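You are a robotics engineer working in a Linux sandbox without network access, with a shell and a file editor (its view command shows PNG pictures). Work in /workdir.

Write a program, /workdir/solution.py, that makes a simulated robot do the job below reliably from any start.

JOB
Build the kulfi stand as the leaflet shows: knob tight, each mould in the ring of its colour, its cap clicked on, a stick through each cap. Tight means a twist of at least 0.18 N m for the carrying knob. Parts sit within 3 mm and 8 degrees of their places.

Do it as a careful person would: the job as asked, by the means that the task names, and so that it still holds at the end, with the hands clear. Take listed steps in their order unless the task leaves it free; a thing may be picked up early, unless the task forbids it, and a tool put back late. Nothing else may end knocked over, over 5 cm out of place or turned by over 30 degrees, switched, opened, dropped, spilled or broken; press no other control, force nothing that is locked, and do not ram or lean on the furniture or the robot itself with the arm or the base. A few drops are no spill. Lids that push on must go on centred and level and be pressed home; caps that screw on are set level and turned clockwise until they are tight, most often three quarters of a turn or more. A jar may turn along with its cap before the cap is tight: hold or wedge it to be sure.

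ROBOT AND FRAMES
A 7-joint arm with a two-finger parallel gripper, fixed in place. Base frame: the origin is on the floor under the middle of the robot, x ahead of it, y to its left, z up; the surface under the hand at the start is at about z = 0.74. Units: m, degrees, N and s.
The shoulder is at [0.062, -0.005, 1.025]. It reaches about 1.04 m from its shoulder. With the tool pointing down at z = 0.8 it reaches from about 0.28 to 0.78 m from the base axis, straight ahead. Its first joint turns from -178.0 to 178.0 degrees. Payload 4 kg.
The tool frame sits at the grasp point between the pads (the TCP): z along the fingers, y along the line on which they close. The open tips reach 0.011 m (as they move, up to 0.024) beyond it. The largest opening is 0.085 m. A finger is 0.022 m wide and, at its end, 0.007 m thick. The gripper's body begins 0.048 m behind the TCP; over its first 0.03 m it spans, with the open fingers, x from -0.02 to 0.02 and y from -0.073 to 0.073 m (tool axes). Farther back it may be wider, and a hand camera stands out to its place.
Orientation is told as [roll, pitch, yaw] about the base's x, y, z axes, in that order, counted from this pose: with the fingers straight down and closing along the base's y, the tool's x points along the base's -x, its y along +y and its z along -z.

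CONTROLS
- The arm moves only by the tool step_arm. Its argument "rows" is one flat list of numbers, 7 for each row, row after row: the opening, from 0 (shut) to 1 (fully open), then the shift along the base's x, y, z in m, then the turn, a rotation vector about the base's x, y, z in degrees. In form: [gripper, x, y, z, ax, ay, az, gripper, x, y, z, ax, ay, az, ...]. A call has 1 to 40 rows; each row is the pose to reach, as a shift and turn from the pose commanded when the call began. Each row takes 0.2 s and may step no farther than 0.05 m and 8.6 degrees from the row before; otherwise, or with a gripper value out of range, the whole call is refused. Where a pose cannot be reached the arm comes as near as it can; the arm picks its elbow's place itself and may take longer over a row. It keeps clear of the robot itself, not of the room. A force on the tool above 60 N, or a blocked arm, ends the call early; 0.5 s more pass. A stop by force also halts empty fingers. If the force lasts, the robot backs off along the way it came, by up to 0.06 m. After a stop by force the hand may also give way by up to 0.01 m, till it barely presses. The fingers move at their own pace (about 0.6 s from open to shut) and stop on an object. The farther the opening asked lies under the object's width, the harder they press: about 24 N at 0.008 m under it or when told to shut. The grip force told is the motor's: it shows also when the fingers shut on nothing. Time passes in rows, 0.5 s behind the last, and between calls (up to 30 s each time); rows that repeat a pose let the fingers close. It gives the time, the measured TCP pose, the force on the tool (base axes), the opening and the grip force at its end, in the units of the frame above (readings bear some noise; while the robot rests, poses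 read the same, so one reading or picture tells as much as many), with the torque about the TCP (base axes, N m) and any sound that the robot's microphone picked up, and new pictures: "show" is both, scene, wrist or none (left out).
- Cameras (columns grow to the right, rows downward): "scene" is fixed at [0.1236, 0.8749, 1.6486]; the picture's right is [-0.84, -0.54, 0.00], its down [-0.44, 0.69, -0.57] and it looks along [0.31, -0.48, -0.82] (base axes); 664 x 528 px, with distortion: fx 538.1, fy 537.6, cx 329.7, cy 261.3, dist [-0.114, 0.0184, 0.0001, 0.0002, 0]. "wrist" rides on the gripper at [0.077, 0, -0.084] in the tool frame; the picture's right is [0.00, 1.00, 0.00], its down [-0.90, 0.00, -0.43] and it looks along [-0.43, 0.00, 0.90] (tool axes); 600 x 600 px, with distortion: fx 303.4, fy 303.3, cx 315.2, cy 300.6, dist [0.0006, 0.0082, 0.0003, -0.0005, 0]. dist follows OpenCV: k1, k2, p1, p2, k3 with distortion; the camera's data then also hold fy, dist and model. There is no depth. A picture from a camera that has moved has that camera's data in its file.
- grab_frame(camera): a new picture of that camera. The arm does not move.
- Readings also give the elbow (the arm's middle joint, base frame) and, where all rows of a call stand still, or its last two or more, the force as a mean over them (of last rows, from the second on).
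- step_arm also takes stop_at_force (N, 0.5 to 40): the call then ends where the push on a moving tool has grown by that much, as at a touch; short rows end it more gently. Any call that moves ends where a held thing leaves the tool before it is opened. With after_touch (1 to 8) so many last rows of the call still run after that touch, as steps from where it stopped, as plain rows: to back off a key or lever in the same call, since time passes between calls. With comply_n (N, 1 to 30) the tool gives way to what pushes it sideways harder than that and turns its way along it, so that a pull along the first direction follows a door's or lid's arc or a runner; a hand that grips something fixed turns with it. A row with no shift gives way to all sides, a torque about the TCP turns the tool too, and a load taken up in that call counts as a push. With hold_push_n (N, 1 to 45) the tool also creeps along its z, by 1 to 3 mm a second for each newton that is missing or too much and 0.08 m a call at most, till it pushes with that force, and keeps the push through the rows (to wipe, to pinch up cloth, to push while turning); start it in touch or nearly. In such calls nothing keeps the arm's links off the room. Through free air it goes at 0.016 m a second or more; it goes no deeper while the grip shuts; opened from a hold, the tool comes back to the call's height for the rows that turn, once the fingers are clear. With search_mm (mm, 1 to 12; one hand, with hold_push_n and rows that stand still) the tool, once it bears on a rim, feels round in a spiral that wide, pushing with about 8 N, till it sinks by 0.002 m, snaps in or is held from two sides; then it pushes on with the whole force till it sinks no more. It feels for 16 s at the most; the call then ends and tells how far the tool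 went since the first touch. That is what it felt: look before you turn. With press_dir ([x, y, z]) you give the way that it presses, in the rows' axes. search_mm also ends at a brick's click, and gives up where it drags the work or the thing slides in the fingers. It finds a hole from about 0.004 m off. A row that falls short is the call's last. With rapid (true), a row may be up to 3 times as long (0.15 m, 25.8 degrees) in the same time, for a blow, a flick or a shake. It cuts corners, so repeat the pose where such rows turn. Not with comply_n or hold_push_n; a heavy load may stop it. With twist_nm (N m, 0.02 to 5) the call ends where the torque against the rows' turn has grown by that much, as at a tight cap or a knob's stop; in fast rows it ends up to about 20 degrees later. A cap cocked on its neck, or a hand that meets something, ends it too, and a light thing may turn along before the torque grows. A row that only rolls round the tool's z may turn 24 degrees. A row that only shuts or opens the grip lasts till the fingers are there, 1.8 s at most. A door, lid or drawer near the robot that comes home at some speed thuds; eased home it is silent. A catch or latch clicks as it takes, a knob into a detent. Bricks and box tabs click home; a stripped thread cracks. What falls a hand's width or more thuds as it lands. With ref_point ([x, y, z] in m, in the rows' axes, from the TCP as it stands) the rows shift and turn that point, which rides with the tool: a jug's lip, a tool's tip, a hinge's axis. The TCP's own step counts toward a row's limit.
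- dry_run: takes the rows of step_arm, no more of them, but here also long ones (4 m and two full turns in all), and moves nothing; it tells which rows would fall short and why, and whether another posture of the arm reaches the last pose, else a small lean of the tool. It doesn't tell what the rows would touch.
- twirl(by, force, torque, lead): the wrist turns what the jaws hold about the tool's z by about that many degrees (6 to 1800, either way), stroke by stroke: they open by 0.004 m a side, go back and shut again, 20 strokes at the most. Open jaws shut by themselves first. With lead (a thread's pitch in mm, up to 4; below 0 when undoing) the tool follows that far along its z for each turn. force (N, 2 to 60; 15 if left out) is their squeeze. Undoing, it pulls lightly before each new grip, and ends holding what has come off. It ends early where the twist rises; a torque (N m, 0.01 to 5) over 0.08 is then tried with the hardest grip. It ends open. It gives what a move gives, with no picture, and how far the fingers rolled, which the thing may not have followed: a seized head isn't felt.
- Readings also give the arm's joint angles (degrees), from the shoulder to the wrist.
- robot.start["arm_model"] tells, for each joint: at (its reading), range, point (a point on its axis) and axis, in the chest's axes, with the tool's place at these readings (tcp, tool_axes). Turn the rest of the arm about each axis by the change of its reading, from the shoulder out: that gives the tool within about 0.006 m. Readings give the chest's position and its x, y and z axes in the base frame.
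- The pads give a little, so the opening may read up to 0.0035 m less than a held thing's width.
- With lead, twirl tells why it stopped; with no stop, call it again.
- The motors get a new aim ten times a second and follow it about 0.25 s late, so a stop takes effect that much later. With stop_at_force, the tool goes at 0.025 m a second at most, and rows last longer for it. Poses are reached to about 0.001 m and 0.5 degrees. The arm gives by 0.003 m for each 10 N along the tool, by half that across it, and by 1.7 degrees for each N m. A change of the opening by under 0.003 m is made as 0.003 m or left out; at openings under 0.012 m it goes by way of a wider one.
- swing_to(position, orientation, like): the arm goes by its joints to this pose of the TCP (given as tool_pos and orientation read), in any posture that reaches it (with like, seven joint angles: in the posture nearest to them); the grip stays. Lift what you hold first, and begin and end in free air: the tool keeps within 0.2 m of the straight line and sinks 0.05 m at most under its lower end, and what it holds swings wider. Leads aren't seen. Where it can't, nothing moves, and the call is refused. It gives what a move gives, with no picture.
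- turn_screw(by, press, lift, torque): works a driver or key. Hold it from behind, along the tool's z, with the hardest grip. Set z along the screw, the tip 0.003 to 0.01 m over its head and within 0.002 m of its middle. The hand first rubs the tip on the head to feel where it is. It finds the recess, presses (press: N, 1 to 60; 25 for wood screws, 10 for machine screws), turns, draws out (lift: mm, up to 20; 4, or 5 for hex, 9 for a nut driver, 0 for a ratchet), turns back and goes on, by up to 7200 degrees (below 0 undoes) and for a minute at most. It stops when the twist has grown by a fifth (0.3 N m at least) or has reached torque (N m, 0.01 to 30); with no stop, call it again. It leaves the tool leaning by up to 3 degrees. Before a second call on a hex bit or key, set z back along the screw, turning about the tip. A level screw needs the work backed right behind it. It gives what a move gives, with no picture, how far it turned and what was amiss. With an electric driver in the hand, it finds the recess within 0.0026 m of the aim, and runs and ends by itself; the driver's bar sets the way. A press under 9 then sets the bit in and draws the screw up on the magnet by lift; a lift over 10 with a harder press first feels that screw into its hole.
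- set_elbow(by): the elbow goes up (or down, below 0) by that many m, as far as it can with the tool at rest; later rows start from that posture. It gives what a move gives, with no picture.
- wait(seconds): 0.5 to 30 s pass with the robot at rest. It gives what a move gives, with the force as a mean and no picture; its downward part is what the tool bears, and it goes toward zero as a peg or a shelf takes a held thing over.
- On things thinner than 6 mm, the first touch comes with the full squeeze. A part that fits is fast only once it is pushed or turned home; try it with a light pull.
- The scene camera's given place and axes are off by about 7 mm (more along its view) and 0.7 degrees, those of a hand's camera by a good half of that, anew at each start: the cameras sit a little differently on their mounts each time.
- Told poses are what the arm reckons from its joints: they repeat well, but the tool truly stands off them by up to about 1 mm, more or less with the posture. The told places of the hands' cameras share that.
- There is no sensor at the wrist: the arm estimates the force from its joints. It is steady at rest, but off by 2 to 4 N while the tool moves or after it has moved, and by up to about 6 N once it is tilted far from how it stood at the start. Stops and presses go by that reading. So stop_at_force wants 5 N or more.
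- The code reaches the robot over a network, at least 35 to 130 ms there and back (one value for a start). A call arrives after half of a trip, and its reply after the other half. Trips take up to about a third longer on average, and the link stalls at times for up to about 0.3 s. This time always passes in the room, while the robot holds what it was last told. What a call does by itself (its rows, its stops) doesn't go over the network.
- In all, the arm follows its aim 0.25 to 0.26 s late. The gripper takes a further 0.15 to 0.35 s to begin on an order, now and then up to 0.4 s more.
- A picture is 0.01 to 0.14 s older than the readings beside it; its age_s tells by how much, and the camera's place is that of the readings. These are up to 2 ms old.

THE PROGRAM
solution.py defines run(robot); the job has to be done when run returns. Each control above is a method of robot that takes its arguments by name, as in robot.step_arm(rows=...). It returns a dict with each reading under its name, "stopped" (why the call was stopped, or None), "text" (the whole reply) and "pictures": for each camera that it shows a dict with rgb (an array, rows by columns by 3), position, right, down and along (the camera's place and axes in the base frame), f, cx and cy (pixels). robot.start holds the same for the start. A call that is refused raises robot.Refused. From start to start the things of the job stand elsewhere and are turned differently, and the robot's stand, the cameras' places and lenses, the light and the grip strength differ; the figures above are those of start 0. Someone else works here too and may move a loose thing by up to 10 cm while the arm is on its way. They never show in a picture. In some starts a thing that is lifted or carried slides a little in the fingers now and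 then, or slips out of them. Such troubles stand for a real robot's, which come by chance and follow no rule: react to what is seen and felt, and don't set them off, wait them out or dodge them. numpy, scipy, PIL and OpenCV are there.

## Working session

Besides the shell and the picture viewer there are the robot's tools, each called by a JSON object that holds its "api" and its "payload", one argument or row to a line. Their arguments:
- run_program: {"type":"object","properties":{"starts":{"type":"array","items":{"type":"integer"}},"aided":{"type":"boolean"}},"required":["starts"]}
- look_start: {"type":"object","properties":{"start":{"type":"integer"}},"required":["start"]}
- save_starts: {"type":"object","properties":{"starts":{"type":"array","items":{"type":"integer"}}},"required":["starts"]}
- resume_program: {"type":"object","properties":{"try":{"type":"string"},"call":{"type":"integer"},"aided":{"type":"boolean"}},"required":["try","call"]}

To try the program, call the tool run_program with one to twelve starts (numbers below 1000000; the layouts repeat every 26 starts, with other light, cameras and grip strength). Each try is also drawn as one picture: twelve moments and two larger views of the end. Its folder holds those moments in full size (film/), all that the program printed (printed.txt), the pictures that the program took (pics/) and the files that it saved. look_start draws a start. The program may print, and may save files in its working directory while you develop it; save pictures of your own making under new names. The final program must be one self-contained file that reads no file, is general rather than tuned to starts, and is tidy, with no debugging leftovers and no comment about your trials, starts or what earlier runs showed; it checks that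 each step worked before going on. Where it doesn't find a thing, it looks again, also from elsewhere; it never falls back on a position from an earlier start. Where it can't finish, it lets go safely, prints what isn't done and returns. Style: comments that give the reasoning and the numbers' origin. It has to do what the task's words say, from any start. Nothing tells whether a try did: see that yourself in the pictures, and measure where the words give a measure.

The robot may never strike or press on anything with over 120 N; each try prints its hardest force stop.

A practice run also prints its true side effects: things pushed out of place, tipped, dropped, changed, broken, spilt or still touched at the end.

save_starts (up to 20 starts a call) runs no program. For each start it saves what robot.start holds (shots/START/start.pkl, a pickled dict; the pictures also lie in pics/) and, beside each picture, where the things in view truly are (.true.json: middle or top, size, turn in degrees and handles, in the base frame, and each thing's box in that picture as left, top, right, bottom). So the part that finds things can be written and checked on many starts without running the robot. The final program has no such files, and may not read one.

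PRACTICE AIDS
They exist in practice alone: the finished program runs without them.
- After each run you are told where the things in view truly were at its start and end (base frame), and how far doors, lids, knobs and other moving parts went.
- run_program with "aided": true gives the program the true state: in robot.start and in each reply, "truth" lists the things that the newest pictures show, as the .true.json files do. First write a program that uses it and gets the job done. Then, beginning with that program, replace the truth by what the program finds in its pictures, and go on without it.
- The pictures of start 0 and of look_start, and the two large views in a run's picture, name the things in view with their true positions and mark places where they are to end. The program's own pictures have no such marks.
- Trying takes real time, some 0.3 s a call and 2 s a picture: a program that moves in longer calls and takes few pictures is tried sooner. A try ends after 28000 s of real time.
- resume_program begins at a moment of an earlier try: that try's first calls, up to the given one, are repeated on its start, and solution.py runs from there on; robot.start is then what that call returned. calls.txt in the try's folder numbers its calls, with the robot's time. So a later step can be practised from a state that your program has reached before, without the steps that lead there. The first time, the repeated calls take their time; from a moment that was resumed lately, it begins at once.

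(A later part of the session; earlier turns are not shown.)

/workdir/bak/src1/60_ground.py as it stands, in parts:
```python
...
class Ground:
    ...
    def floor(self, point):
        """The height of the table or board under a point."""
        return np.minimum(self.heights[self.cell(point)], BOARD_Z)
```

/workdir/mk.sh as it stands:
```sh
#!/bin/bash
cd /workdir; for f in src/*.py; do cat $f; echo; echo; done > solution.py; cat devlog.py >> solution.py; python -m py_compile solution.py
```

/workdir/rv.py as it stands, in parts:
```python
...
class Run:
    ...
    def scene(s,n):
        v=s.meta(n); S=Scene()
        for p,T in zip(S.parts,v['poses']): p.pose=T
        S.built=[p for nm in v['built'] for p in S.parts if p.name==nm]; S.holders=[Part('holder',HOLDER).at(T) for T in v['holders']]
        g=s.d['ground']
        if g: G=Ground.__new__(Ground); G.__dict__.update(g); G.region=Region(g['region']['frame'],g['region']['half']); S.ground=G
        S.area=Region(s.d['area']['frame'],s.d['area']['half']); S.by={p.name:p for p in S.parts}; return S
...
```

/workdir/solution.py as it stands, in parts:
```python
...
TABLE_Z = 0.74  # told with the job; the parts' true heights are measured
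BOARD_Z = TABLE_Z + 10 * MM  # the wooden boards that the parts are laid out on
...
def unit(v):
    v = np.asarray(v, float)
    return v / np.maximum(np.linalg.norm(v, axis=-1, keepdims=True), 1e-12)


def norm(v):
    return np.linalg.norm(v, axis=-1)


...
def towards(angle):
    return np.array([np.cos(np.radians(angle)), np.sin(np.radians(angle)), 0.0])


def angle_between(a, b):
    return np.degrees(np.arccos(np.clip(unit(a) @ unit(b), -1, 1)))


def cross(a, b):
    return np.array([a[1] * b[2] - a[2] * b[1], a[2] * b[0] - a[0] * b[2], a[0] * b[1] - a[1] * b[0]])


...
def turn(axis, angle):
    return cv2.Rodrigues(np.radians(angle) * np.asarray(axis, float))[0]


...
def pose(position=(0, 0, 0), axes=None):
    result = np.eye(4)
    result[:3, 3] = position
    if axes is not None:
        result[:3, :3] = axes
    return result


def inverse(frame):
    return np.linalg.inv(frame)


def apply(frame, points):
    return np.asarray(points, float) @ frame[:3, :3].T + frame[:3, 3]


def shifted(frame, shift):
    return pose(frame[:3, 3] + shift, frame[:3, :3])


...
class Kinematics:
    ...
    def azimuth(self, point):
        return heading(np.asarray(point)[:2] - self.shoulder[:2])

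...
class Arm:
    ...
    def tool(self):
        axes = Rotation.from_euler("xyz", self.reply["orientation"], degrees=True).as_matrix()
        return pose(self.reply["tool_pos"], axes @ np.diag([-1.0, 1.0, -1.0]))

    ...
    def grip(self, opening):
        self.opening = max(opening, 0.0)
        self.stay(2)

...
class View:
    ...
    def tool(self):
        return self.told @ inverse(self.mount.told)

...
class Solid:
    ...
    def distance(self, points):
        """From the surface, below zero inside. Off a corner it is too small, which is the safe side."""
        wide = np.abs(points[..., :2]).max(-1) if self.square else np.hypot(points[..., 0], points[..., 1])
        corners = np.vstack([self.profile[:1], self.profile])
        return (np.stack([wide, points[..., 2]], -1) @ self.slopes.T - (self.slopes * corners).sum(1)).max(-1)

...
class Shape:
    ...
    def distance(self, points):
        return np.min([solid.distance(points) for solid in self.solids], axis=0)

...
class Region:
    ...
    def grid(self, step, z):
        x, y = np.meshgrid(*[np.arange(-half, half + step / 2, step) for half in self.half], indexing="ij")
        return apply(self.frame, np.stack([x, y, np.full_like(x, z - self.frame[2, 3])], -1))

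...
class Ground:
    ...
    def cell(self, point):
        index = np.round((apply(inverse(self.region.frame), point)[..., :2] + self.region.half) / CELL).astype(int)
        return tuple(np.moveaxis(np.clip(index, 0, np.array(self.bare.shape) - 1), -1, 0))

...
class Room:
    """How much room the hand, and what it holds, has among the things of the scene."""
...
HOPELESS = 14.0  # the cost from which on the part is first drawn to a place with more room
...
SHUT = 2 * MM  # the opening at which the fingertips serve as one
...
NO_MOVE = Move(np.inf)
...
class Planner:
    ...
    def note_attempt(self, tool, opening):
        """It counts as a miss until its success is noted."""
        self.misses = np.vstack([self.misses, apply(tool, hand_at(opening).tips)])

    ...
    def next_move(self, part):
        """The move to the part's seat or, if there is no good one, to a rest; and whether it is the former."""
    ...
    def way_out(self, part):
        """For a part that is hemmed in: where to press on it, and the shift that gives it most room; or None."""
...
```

View /workdir/v/a.png

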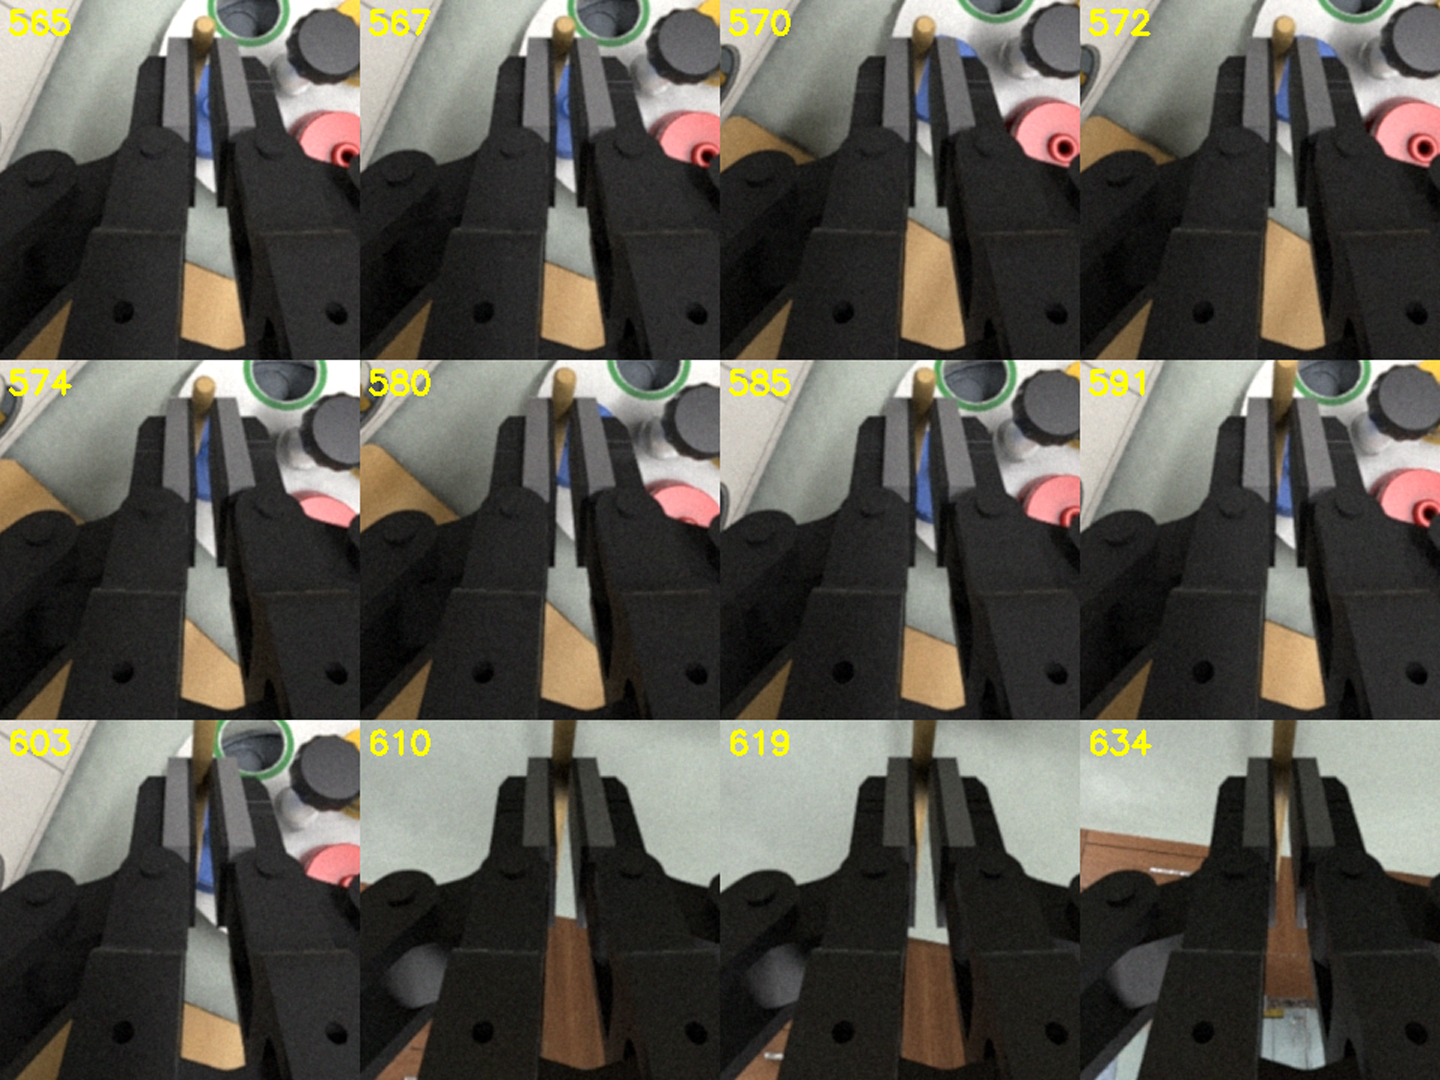

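```bash
cd /workdir && export OMP_NUM_THREADS=1 OPENBLAS_NUM_THREADS=1 && cp solution.py bak/final_033.py
cat drop.py dev.py && cat > t60.py <<'E'
"""python t60.py RUN kinds n seed: parts lying against the stand's foot (or anywhere near): steps until a grip."""
from rv import *
import time
R=Run(sys.argv[1]); rng=np.random.default_rng(int(sys.argv[4])); mode=sys.argv[5] if len(sys.argv)>5 else 'foot'
for kind in sys.argv[2].split(','):
    nb={'spacer':3,'knob':4,'mould':7,'cap':11,'stick':15}[kind]
    n=[v['n'] for v in R.d['views'] if len(v['built'])==nb and v['n']>=1000][0]; out=[]; t0=time.time()
    for k in range(int(sys.argv[3])):
        S=R.scene(n); P=Planner(S,R.K); p=[q for q in S.parts if q not in S.built and kind in q.name][0]; p.pose=None; sh=p.shape
        az=R.K.azimuth(S.stand.middle); a=(k+rng.uniform(-.3,.3))*360/int(sys.argv[3]); room=Room(S); room.floor=room.floor[:0]
        tilt={'mould':77.6,'knob':68,'cap':rng.choice([0,160])}.get(kind,90)
        for tr in range(200):
            if mode=='foot': way=az+a+rng.choice([90,-90])+rng.normal(0,8); r0=0.08; c=S.stand.middle
            else: way=rng.uniform(0,360); r0=0; c=apply(S.area.frame,[rng.uniform(-.2,.18),rng.uniform(-.35,.2),0])
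            ax=turn(Z,way)@turn(Y,tilt); ok=False
            for r in np.arange(r0,r0+0.045,0.001):
                T=pose((c+r*towards(az+a))*[1,1,0]-ax@sh.middle,ax); pts=apply(T,sh.surface)
                fl=np.where(abs(S.ground.grid[S.ground.cell(pts)][:,2]-BOARD_Z)<1e-6,BOARD_Z,TABLE_Z); T=shifted(T,(fl-pts[:,2]).max()*Z)
                if sh.distance(apply(inverse(T),room.things)).min()>0: ok=True; break
            if ok and (fl.max()==TABLE_Z or (fl>TABLE_Z).mean()>.6): break
            a+=rng.normal(0,4)
        p.pose=T; s=''
        for step in range(6):
            mv,final=P.next_move(p); w=mv.cost>HOPELESS and P.way_out(p)
            if w:
                P.note_attempt(w[0],SHUT); sft=w[1]; acr=unit(cross(p.pose[:3,2],Z)) if 45<p.tilt<135 else 0*Z
                p.pose=shifted(p.pose,sft-0.5*(sft@acr)*acr); s+='d%d'%round(norm(sft)*100)
            else:
                s+='X' if mv is NO_MOVE else ('F' if final else 'R')+'%d'%mv.cost+('/%d'%(angle_between(mv.tool[:3,2],-Z)*np.sign(mv.tool[2,0])) if kind=='stick' else ''); break
        else: s+='X'
        out.append(f'{a%360:.0f}:{s}' if mode=='foot' else f'{k}:{s}')
    print(kind,'fail',sum('X' in o for o in out),' '.join(out),'%.0fs'%(time.time()-t0),flush=True)
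E
./mk.sh; (timeout 550 python t60.py 029_start130 spacer,knob,cap 12 0 > r0.txt 2>&1 &  timeout 550 python t60.py 029_start130 mould,stick 12 0 > r1.txt 2>&1; wait); cat r0.txt r1.txt
```

```text
_RNG = np.random.default_rng(); _DROPPED = {}
_follow = Arm.follow
def _f(self, poses, **o):
    h = B.held
    if h is not None and not o and len(poses) > 12 and h.name not in _DROPPED and gap(poses[0], poses[-1])[0] > .1:
        _DROPPED[h.name] = _RNG.random() < {STICK: .7, CAP: .35, MOULD: .25, KNOB: .3, SPACER: .4}.get(h.shape, 0)
        if _DROPPED[h.name]:
            k = int(_RNG.integers(1, min(len(poses) - 6, 16)))
            _follow(self, poses[:k]); keep = self.opening; self.opening = B.grip_width + .012; _follow(self, poses[k:k + 4]); self.opening = keep
            _p('   DROP', h.name, self.tool[:3, 3]); self.aim = self.tool
            raise Setback('dev drop')
    return _follow(self, poses, **o)
Arm.follow = _f
import glob,pickle,time,sys
for _f in sorted(glob.glob('/workdir/src/*.py')): exec(compile(open(_f).read(),_f,'exec'))
from mont import mont
np.set_printoptions(precision=3,suppress=True,linewidth=200)
def load(run):
    d=pickle.load(open(f'/workdir/runs/{run}/data.pkl','rb')); m=Mount(); V=[]
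    for s in d['shots']:
        v=View(s,m,s['width']); m.note(s['tool'],v.told); v.tag=s['tag']; v.s=s; V.append(v)
    return d,m,V
RUNS=['007_start18','007_start19']+['008_start%d'%i for i in (0,3,4,5,8,11,14,16,20,22,23,25)]
STAT=[]
NAMES={'kulfi stand':'stand','carrying knob':'knob','bamboo stick':'stick 1'}
def myname(n): return NAMES.get(n,n.replace('mould cap','cap'))
def log(*a):
    if a[0]=='find': STAT.append(a[1:])
    else: print(*a)
spacer fail 11 2:X 21:X 62:d10F5 98:X 126:X 144:X 176:X 203:X 242:X 279:X 303:X 334:X 125s
knob fail 1 360:X 27:d1d6R9 42:d8R8 92:d10R3 111:d10R2 158:d7R4 172:d9F1 218:d10R3 235:d9R3 263:d10R4 301:d8R3 326:d9R3 385s
```

```bash
cd /workdir; ls; wc -l src/*; cat src/70_plan*
```

```text
__pycache__
bak
base0.py
chk.py
collect.py
dev.py
devlog.py
dm.py
drop.py
e.py
e1.py
e2.py
e3.py
ed.py
fin.py
final.py
lg.sh
mem.py
mk.sh
mock.py
mont.py
pics
pl.py
r0.txt
r1.txt
reg.py
res.py
res2.py
runs
rv.py
shots
sm.py
solution.py
src
start0
t1.py
t10.py
t11.py
t12.py
t13.py
t14.py
t15.py
t16.py
t17.py
t18.py
t19.py
t1b.py
t2.py
t20.py
t21.py
t22.py
t23.py
t24.py
t25.py
t26.py
t3.py
t30.py
t31.py
t32.py
t33.py
t34.py
t35.py
t4.py
t40.py
t41.py
t42.py
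t43.py
t44.py
t45.py
t46.py
t47.py
t48.py
t49.py
t5.py
t50.py
t51.py
t52.py
t53.py
t54.py
t55.py
t55b.py
t55c.py
t56.py
t57.py
t6.py
t60.py
t7.py
t8.py
t9.py
tl.sh
top.py
v
     7 src/05_head.py
   120 src/10_base.py
   158 src/20_arm.py
    81 src/30_view.py
   132 src/40_shape.py
   103 src/42_parts.py
    72 src/44_hand.py
   116 src/46_maps.py
   214 src/50_fit.py
   275 src/55_search.py
    58 src/58_calib.py
    94 src/60_ground.py
   195 src/65_scene.py
   297 src/70_plan.py
   138 src/80_look.py
   488 src/90_build.py
  2548 total
# ---------------------------------------------------------------- choosing grasps and ways

# Where the pads may bear, in mm: from and to what height, how far to the side of the axis, the width there,
# and the height that they have to stay above to clear the part itself and its neighbours in the stand.
Zone = collections.namedtuple("Zone", "low high side width limit")
ZONES = {DISH: [Zone(5, 18, 12, 28, 6.9)], PLATE: [Zone(5, 18.8, 3, 25.6, 6.3)], SPACER: [Zone(1, 42, 3, 17.6, 14)],
         KNOB: [Zone(17, 29, 3, 33, -40)],
         MOULD: [Zone(44, 71, 3, 41, 54), Zone(44, 71, 3, 41, 60), Zone(44, 53, 3, 41, 0), Zone(6, 18, 3, 32, -20)],
         CAP: [Zone(1, 11, 3, 47.6, -40), Zone(12, 19, 3, 14.6, 12.8)],
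         STICK: [Zone(85, 124, 2, 5.4, 96), Zone(85, 124, 2, 5.4, 109), Zone(50, 75, 2, 5.4, 0),
                 Zone(72, 97, 2, 5.4, 0)]}
SLANTS = sorted({sign * slant for sign in (1, -1) for slant in (0, 4, 8, 12, 16, *np.arange(22.5, 181, 7.5))})
LEAST_ROOM = 1 * MM
MOST_LEAN = 69  # of the tool; beyond that the gripper's plug meets the table before the fingers do
AWKWARD = 6.0  # the cost of a move from which on a new grip is worth its while; an easy one costs 1 to 3
HOPELESS = 14.0  # the cost from which on the part is first drawn to a place with more room
HOVER = 8 * MM  # how far above its first gate a part is lined up
REST_RISE = 30 * MM  # how far a part comes straight down on to the table
LET_GO = 8 * MM  # how much wider than a part the fingers open to leave it
SHUT = 2 * MM  # the opening at which the fingertips serve as one

# tool is the tool's pose in the part's frame; start and goal are the part's poses.
Move = collections.namedtuple("Move", "cost tool width opening start goal", defaults=[None] * 5)
NO_MOVE = Move(np.inf)


@functools.cache
def pad_places(zone, slant):
    """For a tool slanted against the part's axis: places of the TCP in the part's xz plane, the length of the
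    pads' bearing (mm) at each, and the pad's points from the TCP."""
    across, back = (values.ravel() for values in np.meshgrid(np.arange(-10.5, 11), np.arange(0.0, 37)))
    inside = np.hypot(np.maximum(np.abs(across) - 7.5, 0), np.maximum(3 - back, 0)) <= 3.2  # rounded corners
    across, back, tip = across[inside], back[inside], fingertip(zone.width * MM) / MM
    axes = tool_axes(0, slant)
    pad = np.c_[across, 0 * across, tip - back] @ axes.T
    worth = (1 - 0.4 * (across / 11) ** 2) * np.exp(-((back - 10) / 25) ** 2)  # best a little behind the tip
    places = np.array([(side, 0, height) for side in np.arange(-12, 13)
                       for height in np.arange(zone.low - 12, zone.high + 12, 0.5)]) - tip * axes[:, 2]
    places = places[places[:, 2] + pad[:, 2].min() >= zone.limit]
    bearing = np.array([np.clip(np.minimum(height - zone.low, zone.high - height), 0, 1)
                        * np.maximum(1 - np.abs(side) / zone.side, 0) @ worth / zone.side
                        for side, _, height in ((place + pad).T for place in places)])
    return places[bearing > 3] * MM, bearing[bearing > 3], pad * MM


def grasps(part):
    """Ways to hold the part where it lies; the pads close across its axis, on a line that is about level.

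    For each (zone, slant, pad place, spin): the poses that the part may count as having, with their costs.
    """
    found = collections.defaultdict(list)
    floor = max(apply(part.pose, part.shape.surface)[:, 2].min(), TABLE_Z - MM)
    spins = range(0, 360, 90 if part.shape is DISH else 15)
    for start, zone, spin, slant in itertools.product(same_poses(part), ZONES[part.shape], spins, SLANTS):
        frame = start @ pose(axes=turn(Z, spin))
        up = frame[2, :3]
        if abs(up[1]) > 0.45 or angle_between(tool_axes(0, slant)[:, 2], -up) > MOST_LEAN:
            continue
        places, bearing, pad = pad_places(zone, slant)
        lowest = frame[2, 3] + places @ up + (pad @ up).min() - abs(up[1]) * (zone.width / 2 + 10) * MM
        cost = abs(slant) / 45 + 2 * abs(up[1])
        if part.shape is STICK:  # its tip would be seen from the side, which tells little, or behind its other end
            cost += 2 * (slant < -25) + 4 * (25 < slant < 42)
        # As deep as the floor allows, and less deep, for where something low is in the way.
        for usable in (bearing * (lowest > floor + lift * MM) for lift in (1.3, 4, 11.3, 30)):
            if usable.any():
                starts = found[zone, slant, usable.argmax(), spin * part.shape.keyed]
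                if not starts or starts[-1][1] is not frame and starts[-1][1] is not start:
                    starts.append((cost + 8 / usable.max(), start if part.shape.keyed else frame))
    return found


def same_poses(part):
    """A round part's pose with its y axis level. If its ends are alike, any that is not below may be its top."""
    if part.shape.keyed:
        return [part.pose]
    axes = [part.pose[:3, 2]]
    if part.shape in (STICK, SPACER):
        axes = [axis for axis in (axes[0], -axes[0]) if axis[2] > -0.5]
    sides = [unit(cross(Z, axis)) if abs(axis[2]) < 0.999 else unit(cross(axis, X)) for axis in axes]
    return [pose(part.middle - part.shape.height / 2 * axis, np.array([cross(side, axis), side, axis]).T)
            for axis, side in zip(axes, sides)]


def cost_of(option):
    return option[0]


def cheapest(options, surcharge, limit):
    """Of sorted (cost, pose) options, the one that costs least with its surcharge, which is slow to work out."""
    best = np.inf, None
    for cost, frame in options:
        if cost >= min(limit, best[0]):
            break
        best = min(best, (cost + surcharge(frame), frame), key=cost_of)
    return best


class Planner:
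    def __init__(self, scene, kin):
        self.scene, self.kin = scene, kin
        self.misses = np.zeros((0, 3))  # where the fingertips were meant to be in grips that failed

    def note_attempt(self, tool, opening):
        """It counts as a miss until its success is noted."""
        self.misses = np.vstack([self.misses, apply(tool, hand_at(opening).tips)])

    def note_success(self):
        self.misses = self.misses[:-2]

    def doubt(self, tool, opening):
        """What it costs that a grip is like one that failed, which tells of something there that is not known."""
        return 2 * np.exp(-(norm(apply(tool, hand_at(opening).tips)[:, None] - self.misses) / (12 * MM)) ** 2).sum()

    def strain(self, tool, rise, leeway=0):
        """What it costs the arm to work at a pose and that far straight above it; infinite if it cannot."""
        lean = angle_between(tool[:3, 2], -Z)
        if lean > MOST_LEAN + leeway:
            return np.inf
        margin = min(self.kin.margin(tool), self.kin.margin(shifted(tool, rise * Z)))
        if margin < -leeway:
            return np.inf
        return max(12 - margin, 0) / 25 + (self.kin.joints(tool)[6] / 160) ** 4 + lean / 150

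    @staticmethod
    def crowding(room, tool, widths, rise, leeway=0):
        """What it costs that things are near the hand there, and on its way straight down."""
        least = min(room.of_hand(tool, width) for width in widths) + leeway
        for height in np.arange(15 * MM, rise, 15 * MM):
            if least >= LEAST_ROOM:
                least = min(least, room.of_hand(shifted(tool, height * Z), max(widths)) + leeway)
        return np.inf if least < LEAST_ROOM else 6 * MM / least - 6 * MM / FAR

    def best_move(self, part, goals, rise, suits=lambda zone, slant: True):
        """The cheapest way to take the part to one of the goals, which are (cost, pose), coming down by rise."""
        at_start, at_goal = Room(self.scene, [part], part), Room(self.scene, [part])
        options, best = [], NO_MOVE
        for (zone, slant, place, spin), starts in grasps(part).items():
            tool = pose(axes=turn(Z, spin)) @ pose(pad_places(zone, slant)[0][place], tool_axes(0, slant))
            picks = sorted(((cost + self.strain(start @ tool, 45 * MM), start) for cost, start in starts), key=cost_of)
            if suits(zone, slant) and np.isfinite(picks[0][0]):
                places = sorted(((cost + self.strain(goal @ tool, rise), goal) for cost, goal in goals), key=cost_of)
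                options.append((picks[0][0] + places[0][0], tool, zone.width * MM, picks, places))

        def picking(start):
            return min((self.crowding(at_start, start @ tool, (width + 2 * MM, opening), 60 * MM) + cost
                        + self.doubt(start @ tool, opening), opening)
                       for cost, opening in ((0, width + 14 * MM), (0.4, width + 6 * MM)))

        def placing(goal):
            return self.crowding(at_goal, goal @ tool, (width, width + LET_GO), rise)

        for least, tool, width, picks, places in sorted(options, key=cost_of):
            if least < best.cost:
                place_cost, goal = cheapest(places, placing, best.cost - picks[0][0])
                pick_cost, start = cheapest(picks, lambda start: picking(start)[0], min(best.cost, 99) - place_cost)
                if pick_cost + place_cost < best.cost:
                    best = Move(pick_cost + place_cost, tool, width, picking(start)[1], start, goal)
        return best

    def best_goal(self, held, width, goals, rise):
        """The cheapest of the goals for a part as it is held, or None. The leeway is for a grip off its plan."""
        room, tool = Room(self.scene), inverse(held.pose)

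        def placing(goal):
            return self.crowding(room, shifted(goal @ tool, 2 * MM * Z), (width, width + LET_GO), rise, 1 * MM)

        places = sorted(((cost + self.strain(goal @ tool, rise, 3), goal) for cost, goal in goals), key=cost_of)
        return cheapest(places, placing, 99)[1]

    def seats(self, part):
        spins = range(0, 360, 90 if part.shape.keyed else 10)
        seats = [(0, seat_of(part) @ pose(axes=turn(Z, spin))) for spin in spins]
        if part.shape is PLATE:  # as the leaflet shows it: the blue and green rings at the back
            seats = [(1.5 * (seat[:3, 0] @ self.scene.area.frame[:3, 0] < 0.707), seat) for _, seat in seats]
        return seats

    def rests(self, part):
        """Places on free table, for a new grip. What is laid down points sideways, to leave both ends in reach."""
        ground, shape = self.scene.ground, part.shape
        free = ground.bare & ~ground.under(self.scene.others(part))
        space = (ndimage.distance_transform_edt(np.pad(free, 1))[1:-1, 1:-1] * CELL - shape.bound).ravel()
        spots = ground.grid.reshape(-1, 3)
        merit = (np.minimum(space, 0.10) - 0.4 * np.abs(norm(spots[:, :2] - self.kin.shoulder[:2]) - 0.52)
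                 - 0.06 * norm(spots - part.middle) - (space < 20 * MM))
        ways, rests = [] if shape is STICK else [(0, 0, 0, range(0, 180, 20))], []
        if shape is CAP:
            # The hand cannot turn it right over, and on its edge it does not stay. But let go with a tilt of under
            # 67 degrees, where its middle is over its rim, it tips upright; a few mm of lift make room for the camera.
            ways += [(*way, range(0, 360, 15))
                     for way in ((2, 30, 1), (3, 45, 1), (4, 57, 5), (6, 57, 15), (15, 180, 0))]
        elif shape is STICK or part.tilt > 60 and not shape.keyed:  # a mould lies on its taper
            ways.append((4, 77.6 if shape is MOULD else 90, 0, (-120, -105, -90, -75, 75, 90, 105, 120)))
        for cost, tilt, lift, spins in ways:
            axes = turn(Y, tilt)
            lie = pose(np.r_[-(axes @ shape.middle)[:2], lift * MM - (shape.surface @ axes[2]).min()], axes)
            rests += [(cost + 10 * (merit.max() - merit[index]),
                       pose(spots[index], turn(Z, self.kin.azimuth(spots[index]) + spin))
                       @ lie @ pose(axes=turn(Z, roll)))
                      for index in strongest(spots, merit, 4, 0.1) for spin in spins for roll in (0, 180)]
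        return rests

    def to_seat(self, part):
        def suits(zone, slant):  # the knob is turned, and a cap is pressed home by its top, in the grip that sets it on
            if part.shape in (KNOB, CAP):
                return abs(slant) < 25 and zone.low > 10
            return part.shape is not STICK or zone.limit > 0

        return self.best_move(part, self.seats(part), part.gates[0] + HOVER, suits)

    def next_move(self, part):
        """The move to the part's seat or, if there is no good one, to a rest; and whether it is the former."""
        direct = self.to_seat(part)
        if direct.cost > AWKWARD and not stands_in_holder(part):
            move = self.best_move(part, self.rests(part), REST_RISE)
            onward = self.to_seat(part.at(move.goal)).cost if move.cost < np.inf and move.goal[2, 2] > 0.9 else 0
            if max(move.cost, onward) < direct.cost - 1:
                return move, False
        return direct, True

    def presses(self, part):
        """Poses, with costs, in which the shut fingertips bear on the part; leaning, with an edge across its axis."""
        points, way = apply(part.pose, part.shape.surface), heading(part.pose[:3, 2])
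        spots = [points[points[:, 2] > points[:, 2].max() - 1 * MM].mean(0)]
        if part.shape is STICK:
            spots = apply(part.pose, np.outer(np.linspace(0.1, 0.9, 5), STICK.height * Z)) + STICK.radius * Z
        for spot, spin, lean, roll, aside in itertools.product(spots, range(0, 360, 90), range(-45, 46, 15),
                                                               (-12, 0, 12), (-4, 0, 4)):
            face = pose(spot, turn(Z, way) @ turn(X, roll) @ turn(Y, lean))
            edge = np.sign(lean) * (8 if spin % 180 else 10.5)
            tool = face @ pose([-edge * MM, aside * MM, fingertip(SHUT)], tool_axes(spin))
            yield self.strain(tool, 45 * MM) + abs(roll) / 12 + abs(aside) / 4 + self.doubt(tool, SHUT), tool

    def way_out(self, part):
        """For a part that is hemmed in: where to press on it, and the shift that gives it most room; or None."""
        room, points = Room(self.scene, [part]), apply(part.pose, part.shape.surface)
        walls = np.vstack([room.things, room.floor])
        room.things = walls[walls[:, 2] > points[:, 2].min() + 3 * MM]  # the boards too, for they would slide along
        walls = KDTree(room.things[:, :2])

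        def space(shift):
            return np.minimum(walls.query((points + shift)[:, :2])[0], 3 * FAR)

        def merit(shift):  # nearer to the robot, the hand has more ways to lean
            return np.mean(space(shift)) + space(shift).min() - 0.1 * self.kin.radius(part.middle + shift)

        def free(shift):  # moved across its axis, a lying part rolls out from under the fingers
            rolled = abs(shift @ cross(part.pose[:3, 2], Z))
            return rolled < 20 * MM and (space(shift) < 0.7 * CELL).mean() < (space(0) < 0.7 * CELL).mean() + 0.05

        def passes(tool, shift):
            return all(self.kin.margin(stage) > 0 and room.of_hand(stage, SHUT) > CELL
                       for stage in (shifted(tool, share * shift) for share in np.linspace(1, 0, 7)))

        def outlook(shift):
            return min(self.next_move(part.at(shifted(part.pose, shift)))[0].cost, 20) - 60 * merit(shift)

        shifts = [shift for way in range(0, 360, 6)
                  for shift in itertools.takewhile(free, np.outer(np.arange(0.01, 0.11, 0.01), towards(way)))]
        presses = [(cost + self.crowding(room, tool, [SHUT], 60 * MM, LEAST_ROOM - CELL), tool)
                   for cost, tool in self.presses(part) if cost < 99]
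        presses = [tool for cost, tool in sorted(presses, key=cost_of)[:30] if cost < 99]
        best = [shifts[index] for index in strongest(np.array(shifts), np.array([*map(merit, shifts)]), 10, 0.025)]
        ways = [way for shift in best
                for way in itertools.islice(((tool, shift) for tool in presses if passes(tool, shift)), 1)]
        return min(ways, key=lambda way: outlook(way[1]), default=None)

    def route(self, start, end, room_at):
        """Up, round and down again, no higher than it takes to pass everything with room to spare.

        Returns the way up and the rest. From under the stand's plate, the way up begins with a step to the side.
        """
        def column(tool, height):
            rises = np.linspace(0, height - tool[2, 3], int((height - tool[2, 3]) / 0.02) + 2)[1:]
            return [tool] + [self.kin.drawn_in(shifted(tool, rise * Z)) for rise in rises]

        def passes(poses, need, leaving=False):
            return all(self.kin.margin(tool) > least_margin and room_at(tool, leaving) >= need for tool in poses)

        least_margin = min(-6, self.kin.margin(start) - 3, self.kin.margin(end) - 3)
        tight = [min(room - 1.5 * MM, LEAST_ROOM) for room in (room_at(start, True), room_at(end))]
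        lowest = max(start[2, 3], end[2, 3])
        asides = ([shifted(start, 0.01 * step * towards(way)) for step in range(steps + 1)]
                  for steps in (0, 2, 4, 8) for way in range(0, 360, 45))
        aside = next((way for way in asides if passes(way + column(way[-1], lowest + 0.06), tight[0], True)), [start])
        for need, detour in ((18 * MM, False), (18 * MM, True), (8 * MM, False), (8 * MM, True)):
            for height in np.arange(lowest, max(lowest, 1.1) + 0.05, 0.015):
                up, down = aside[:-1] + column(aside[-1], height), column(end, height)
                stops = [up[-1], down[-1]]
                if detour:  # in front of the boards, fingers down
                    stops[1:1] = [self.kin.from_polar([self.kin.azimuth(tool[:3, 3]), 0.45, height, 0, 0, 0, 0])
                                  for tool in stops]
                across = [tool for a, b in zip(stops, stops[1:]) for tool in self.kin.arc(a, b)]
                if (passes(across[::3], need) and passes(up[-1:] + across, need) and passes(across[:5], need, True)
                        and passes(up[1:], tight[0], True) and passes(down[1:], tight[1])):
                    return up, across + down[::-1]  # the corner's pose comes twice, or the arm's lag would cut it
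        raise Setback("there is no free way for the hand")
```

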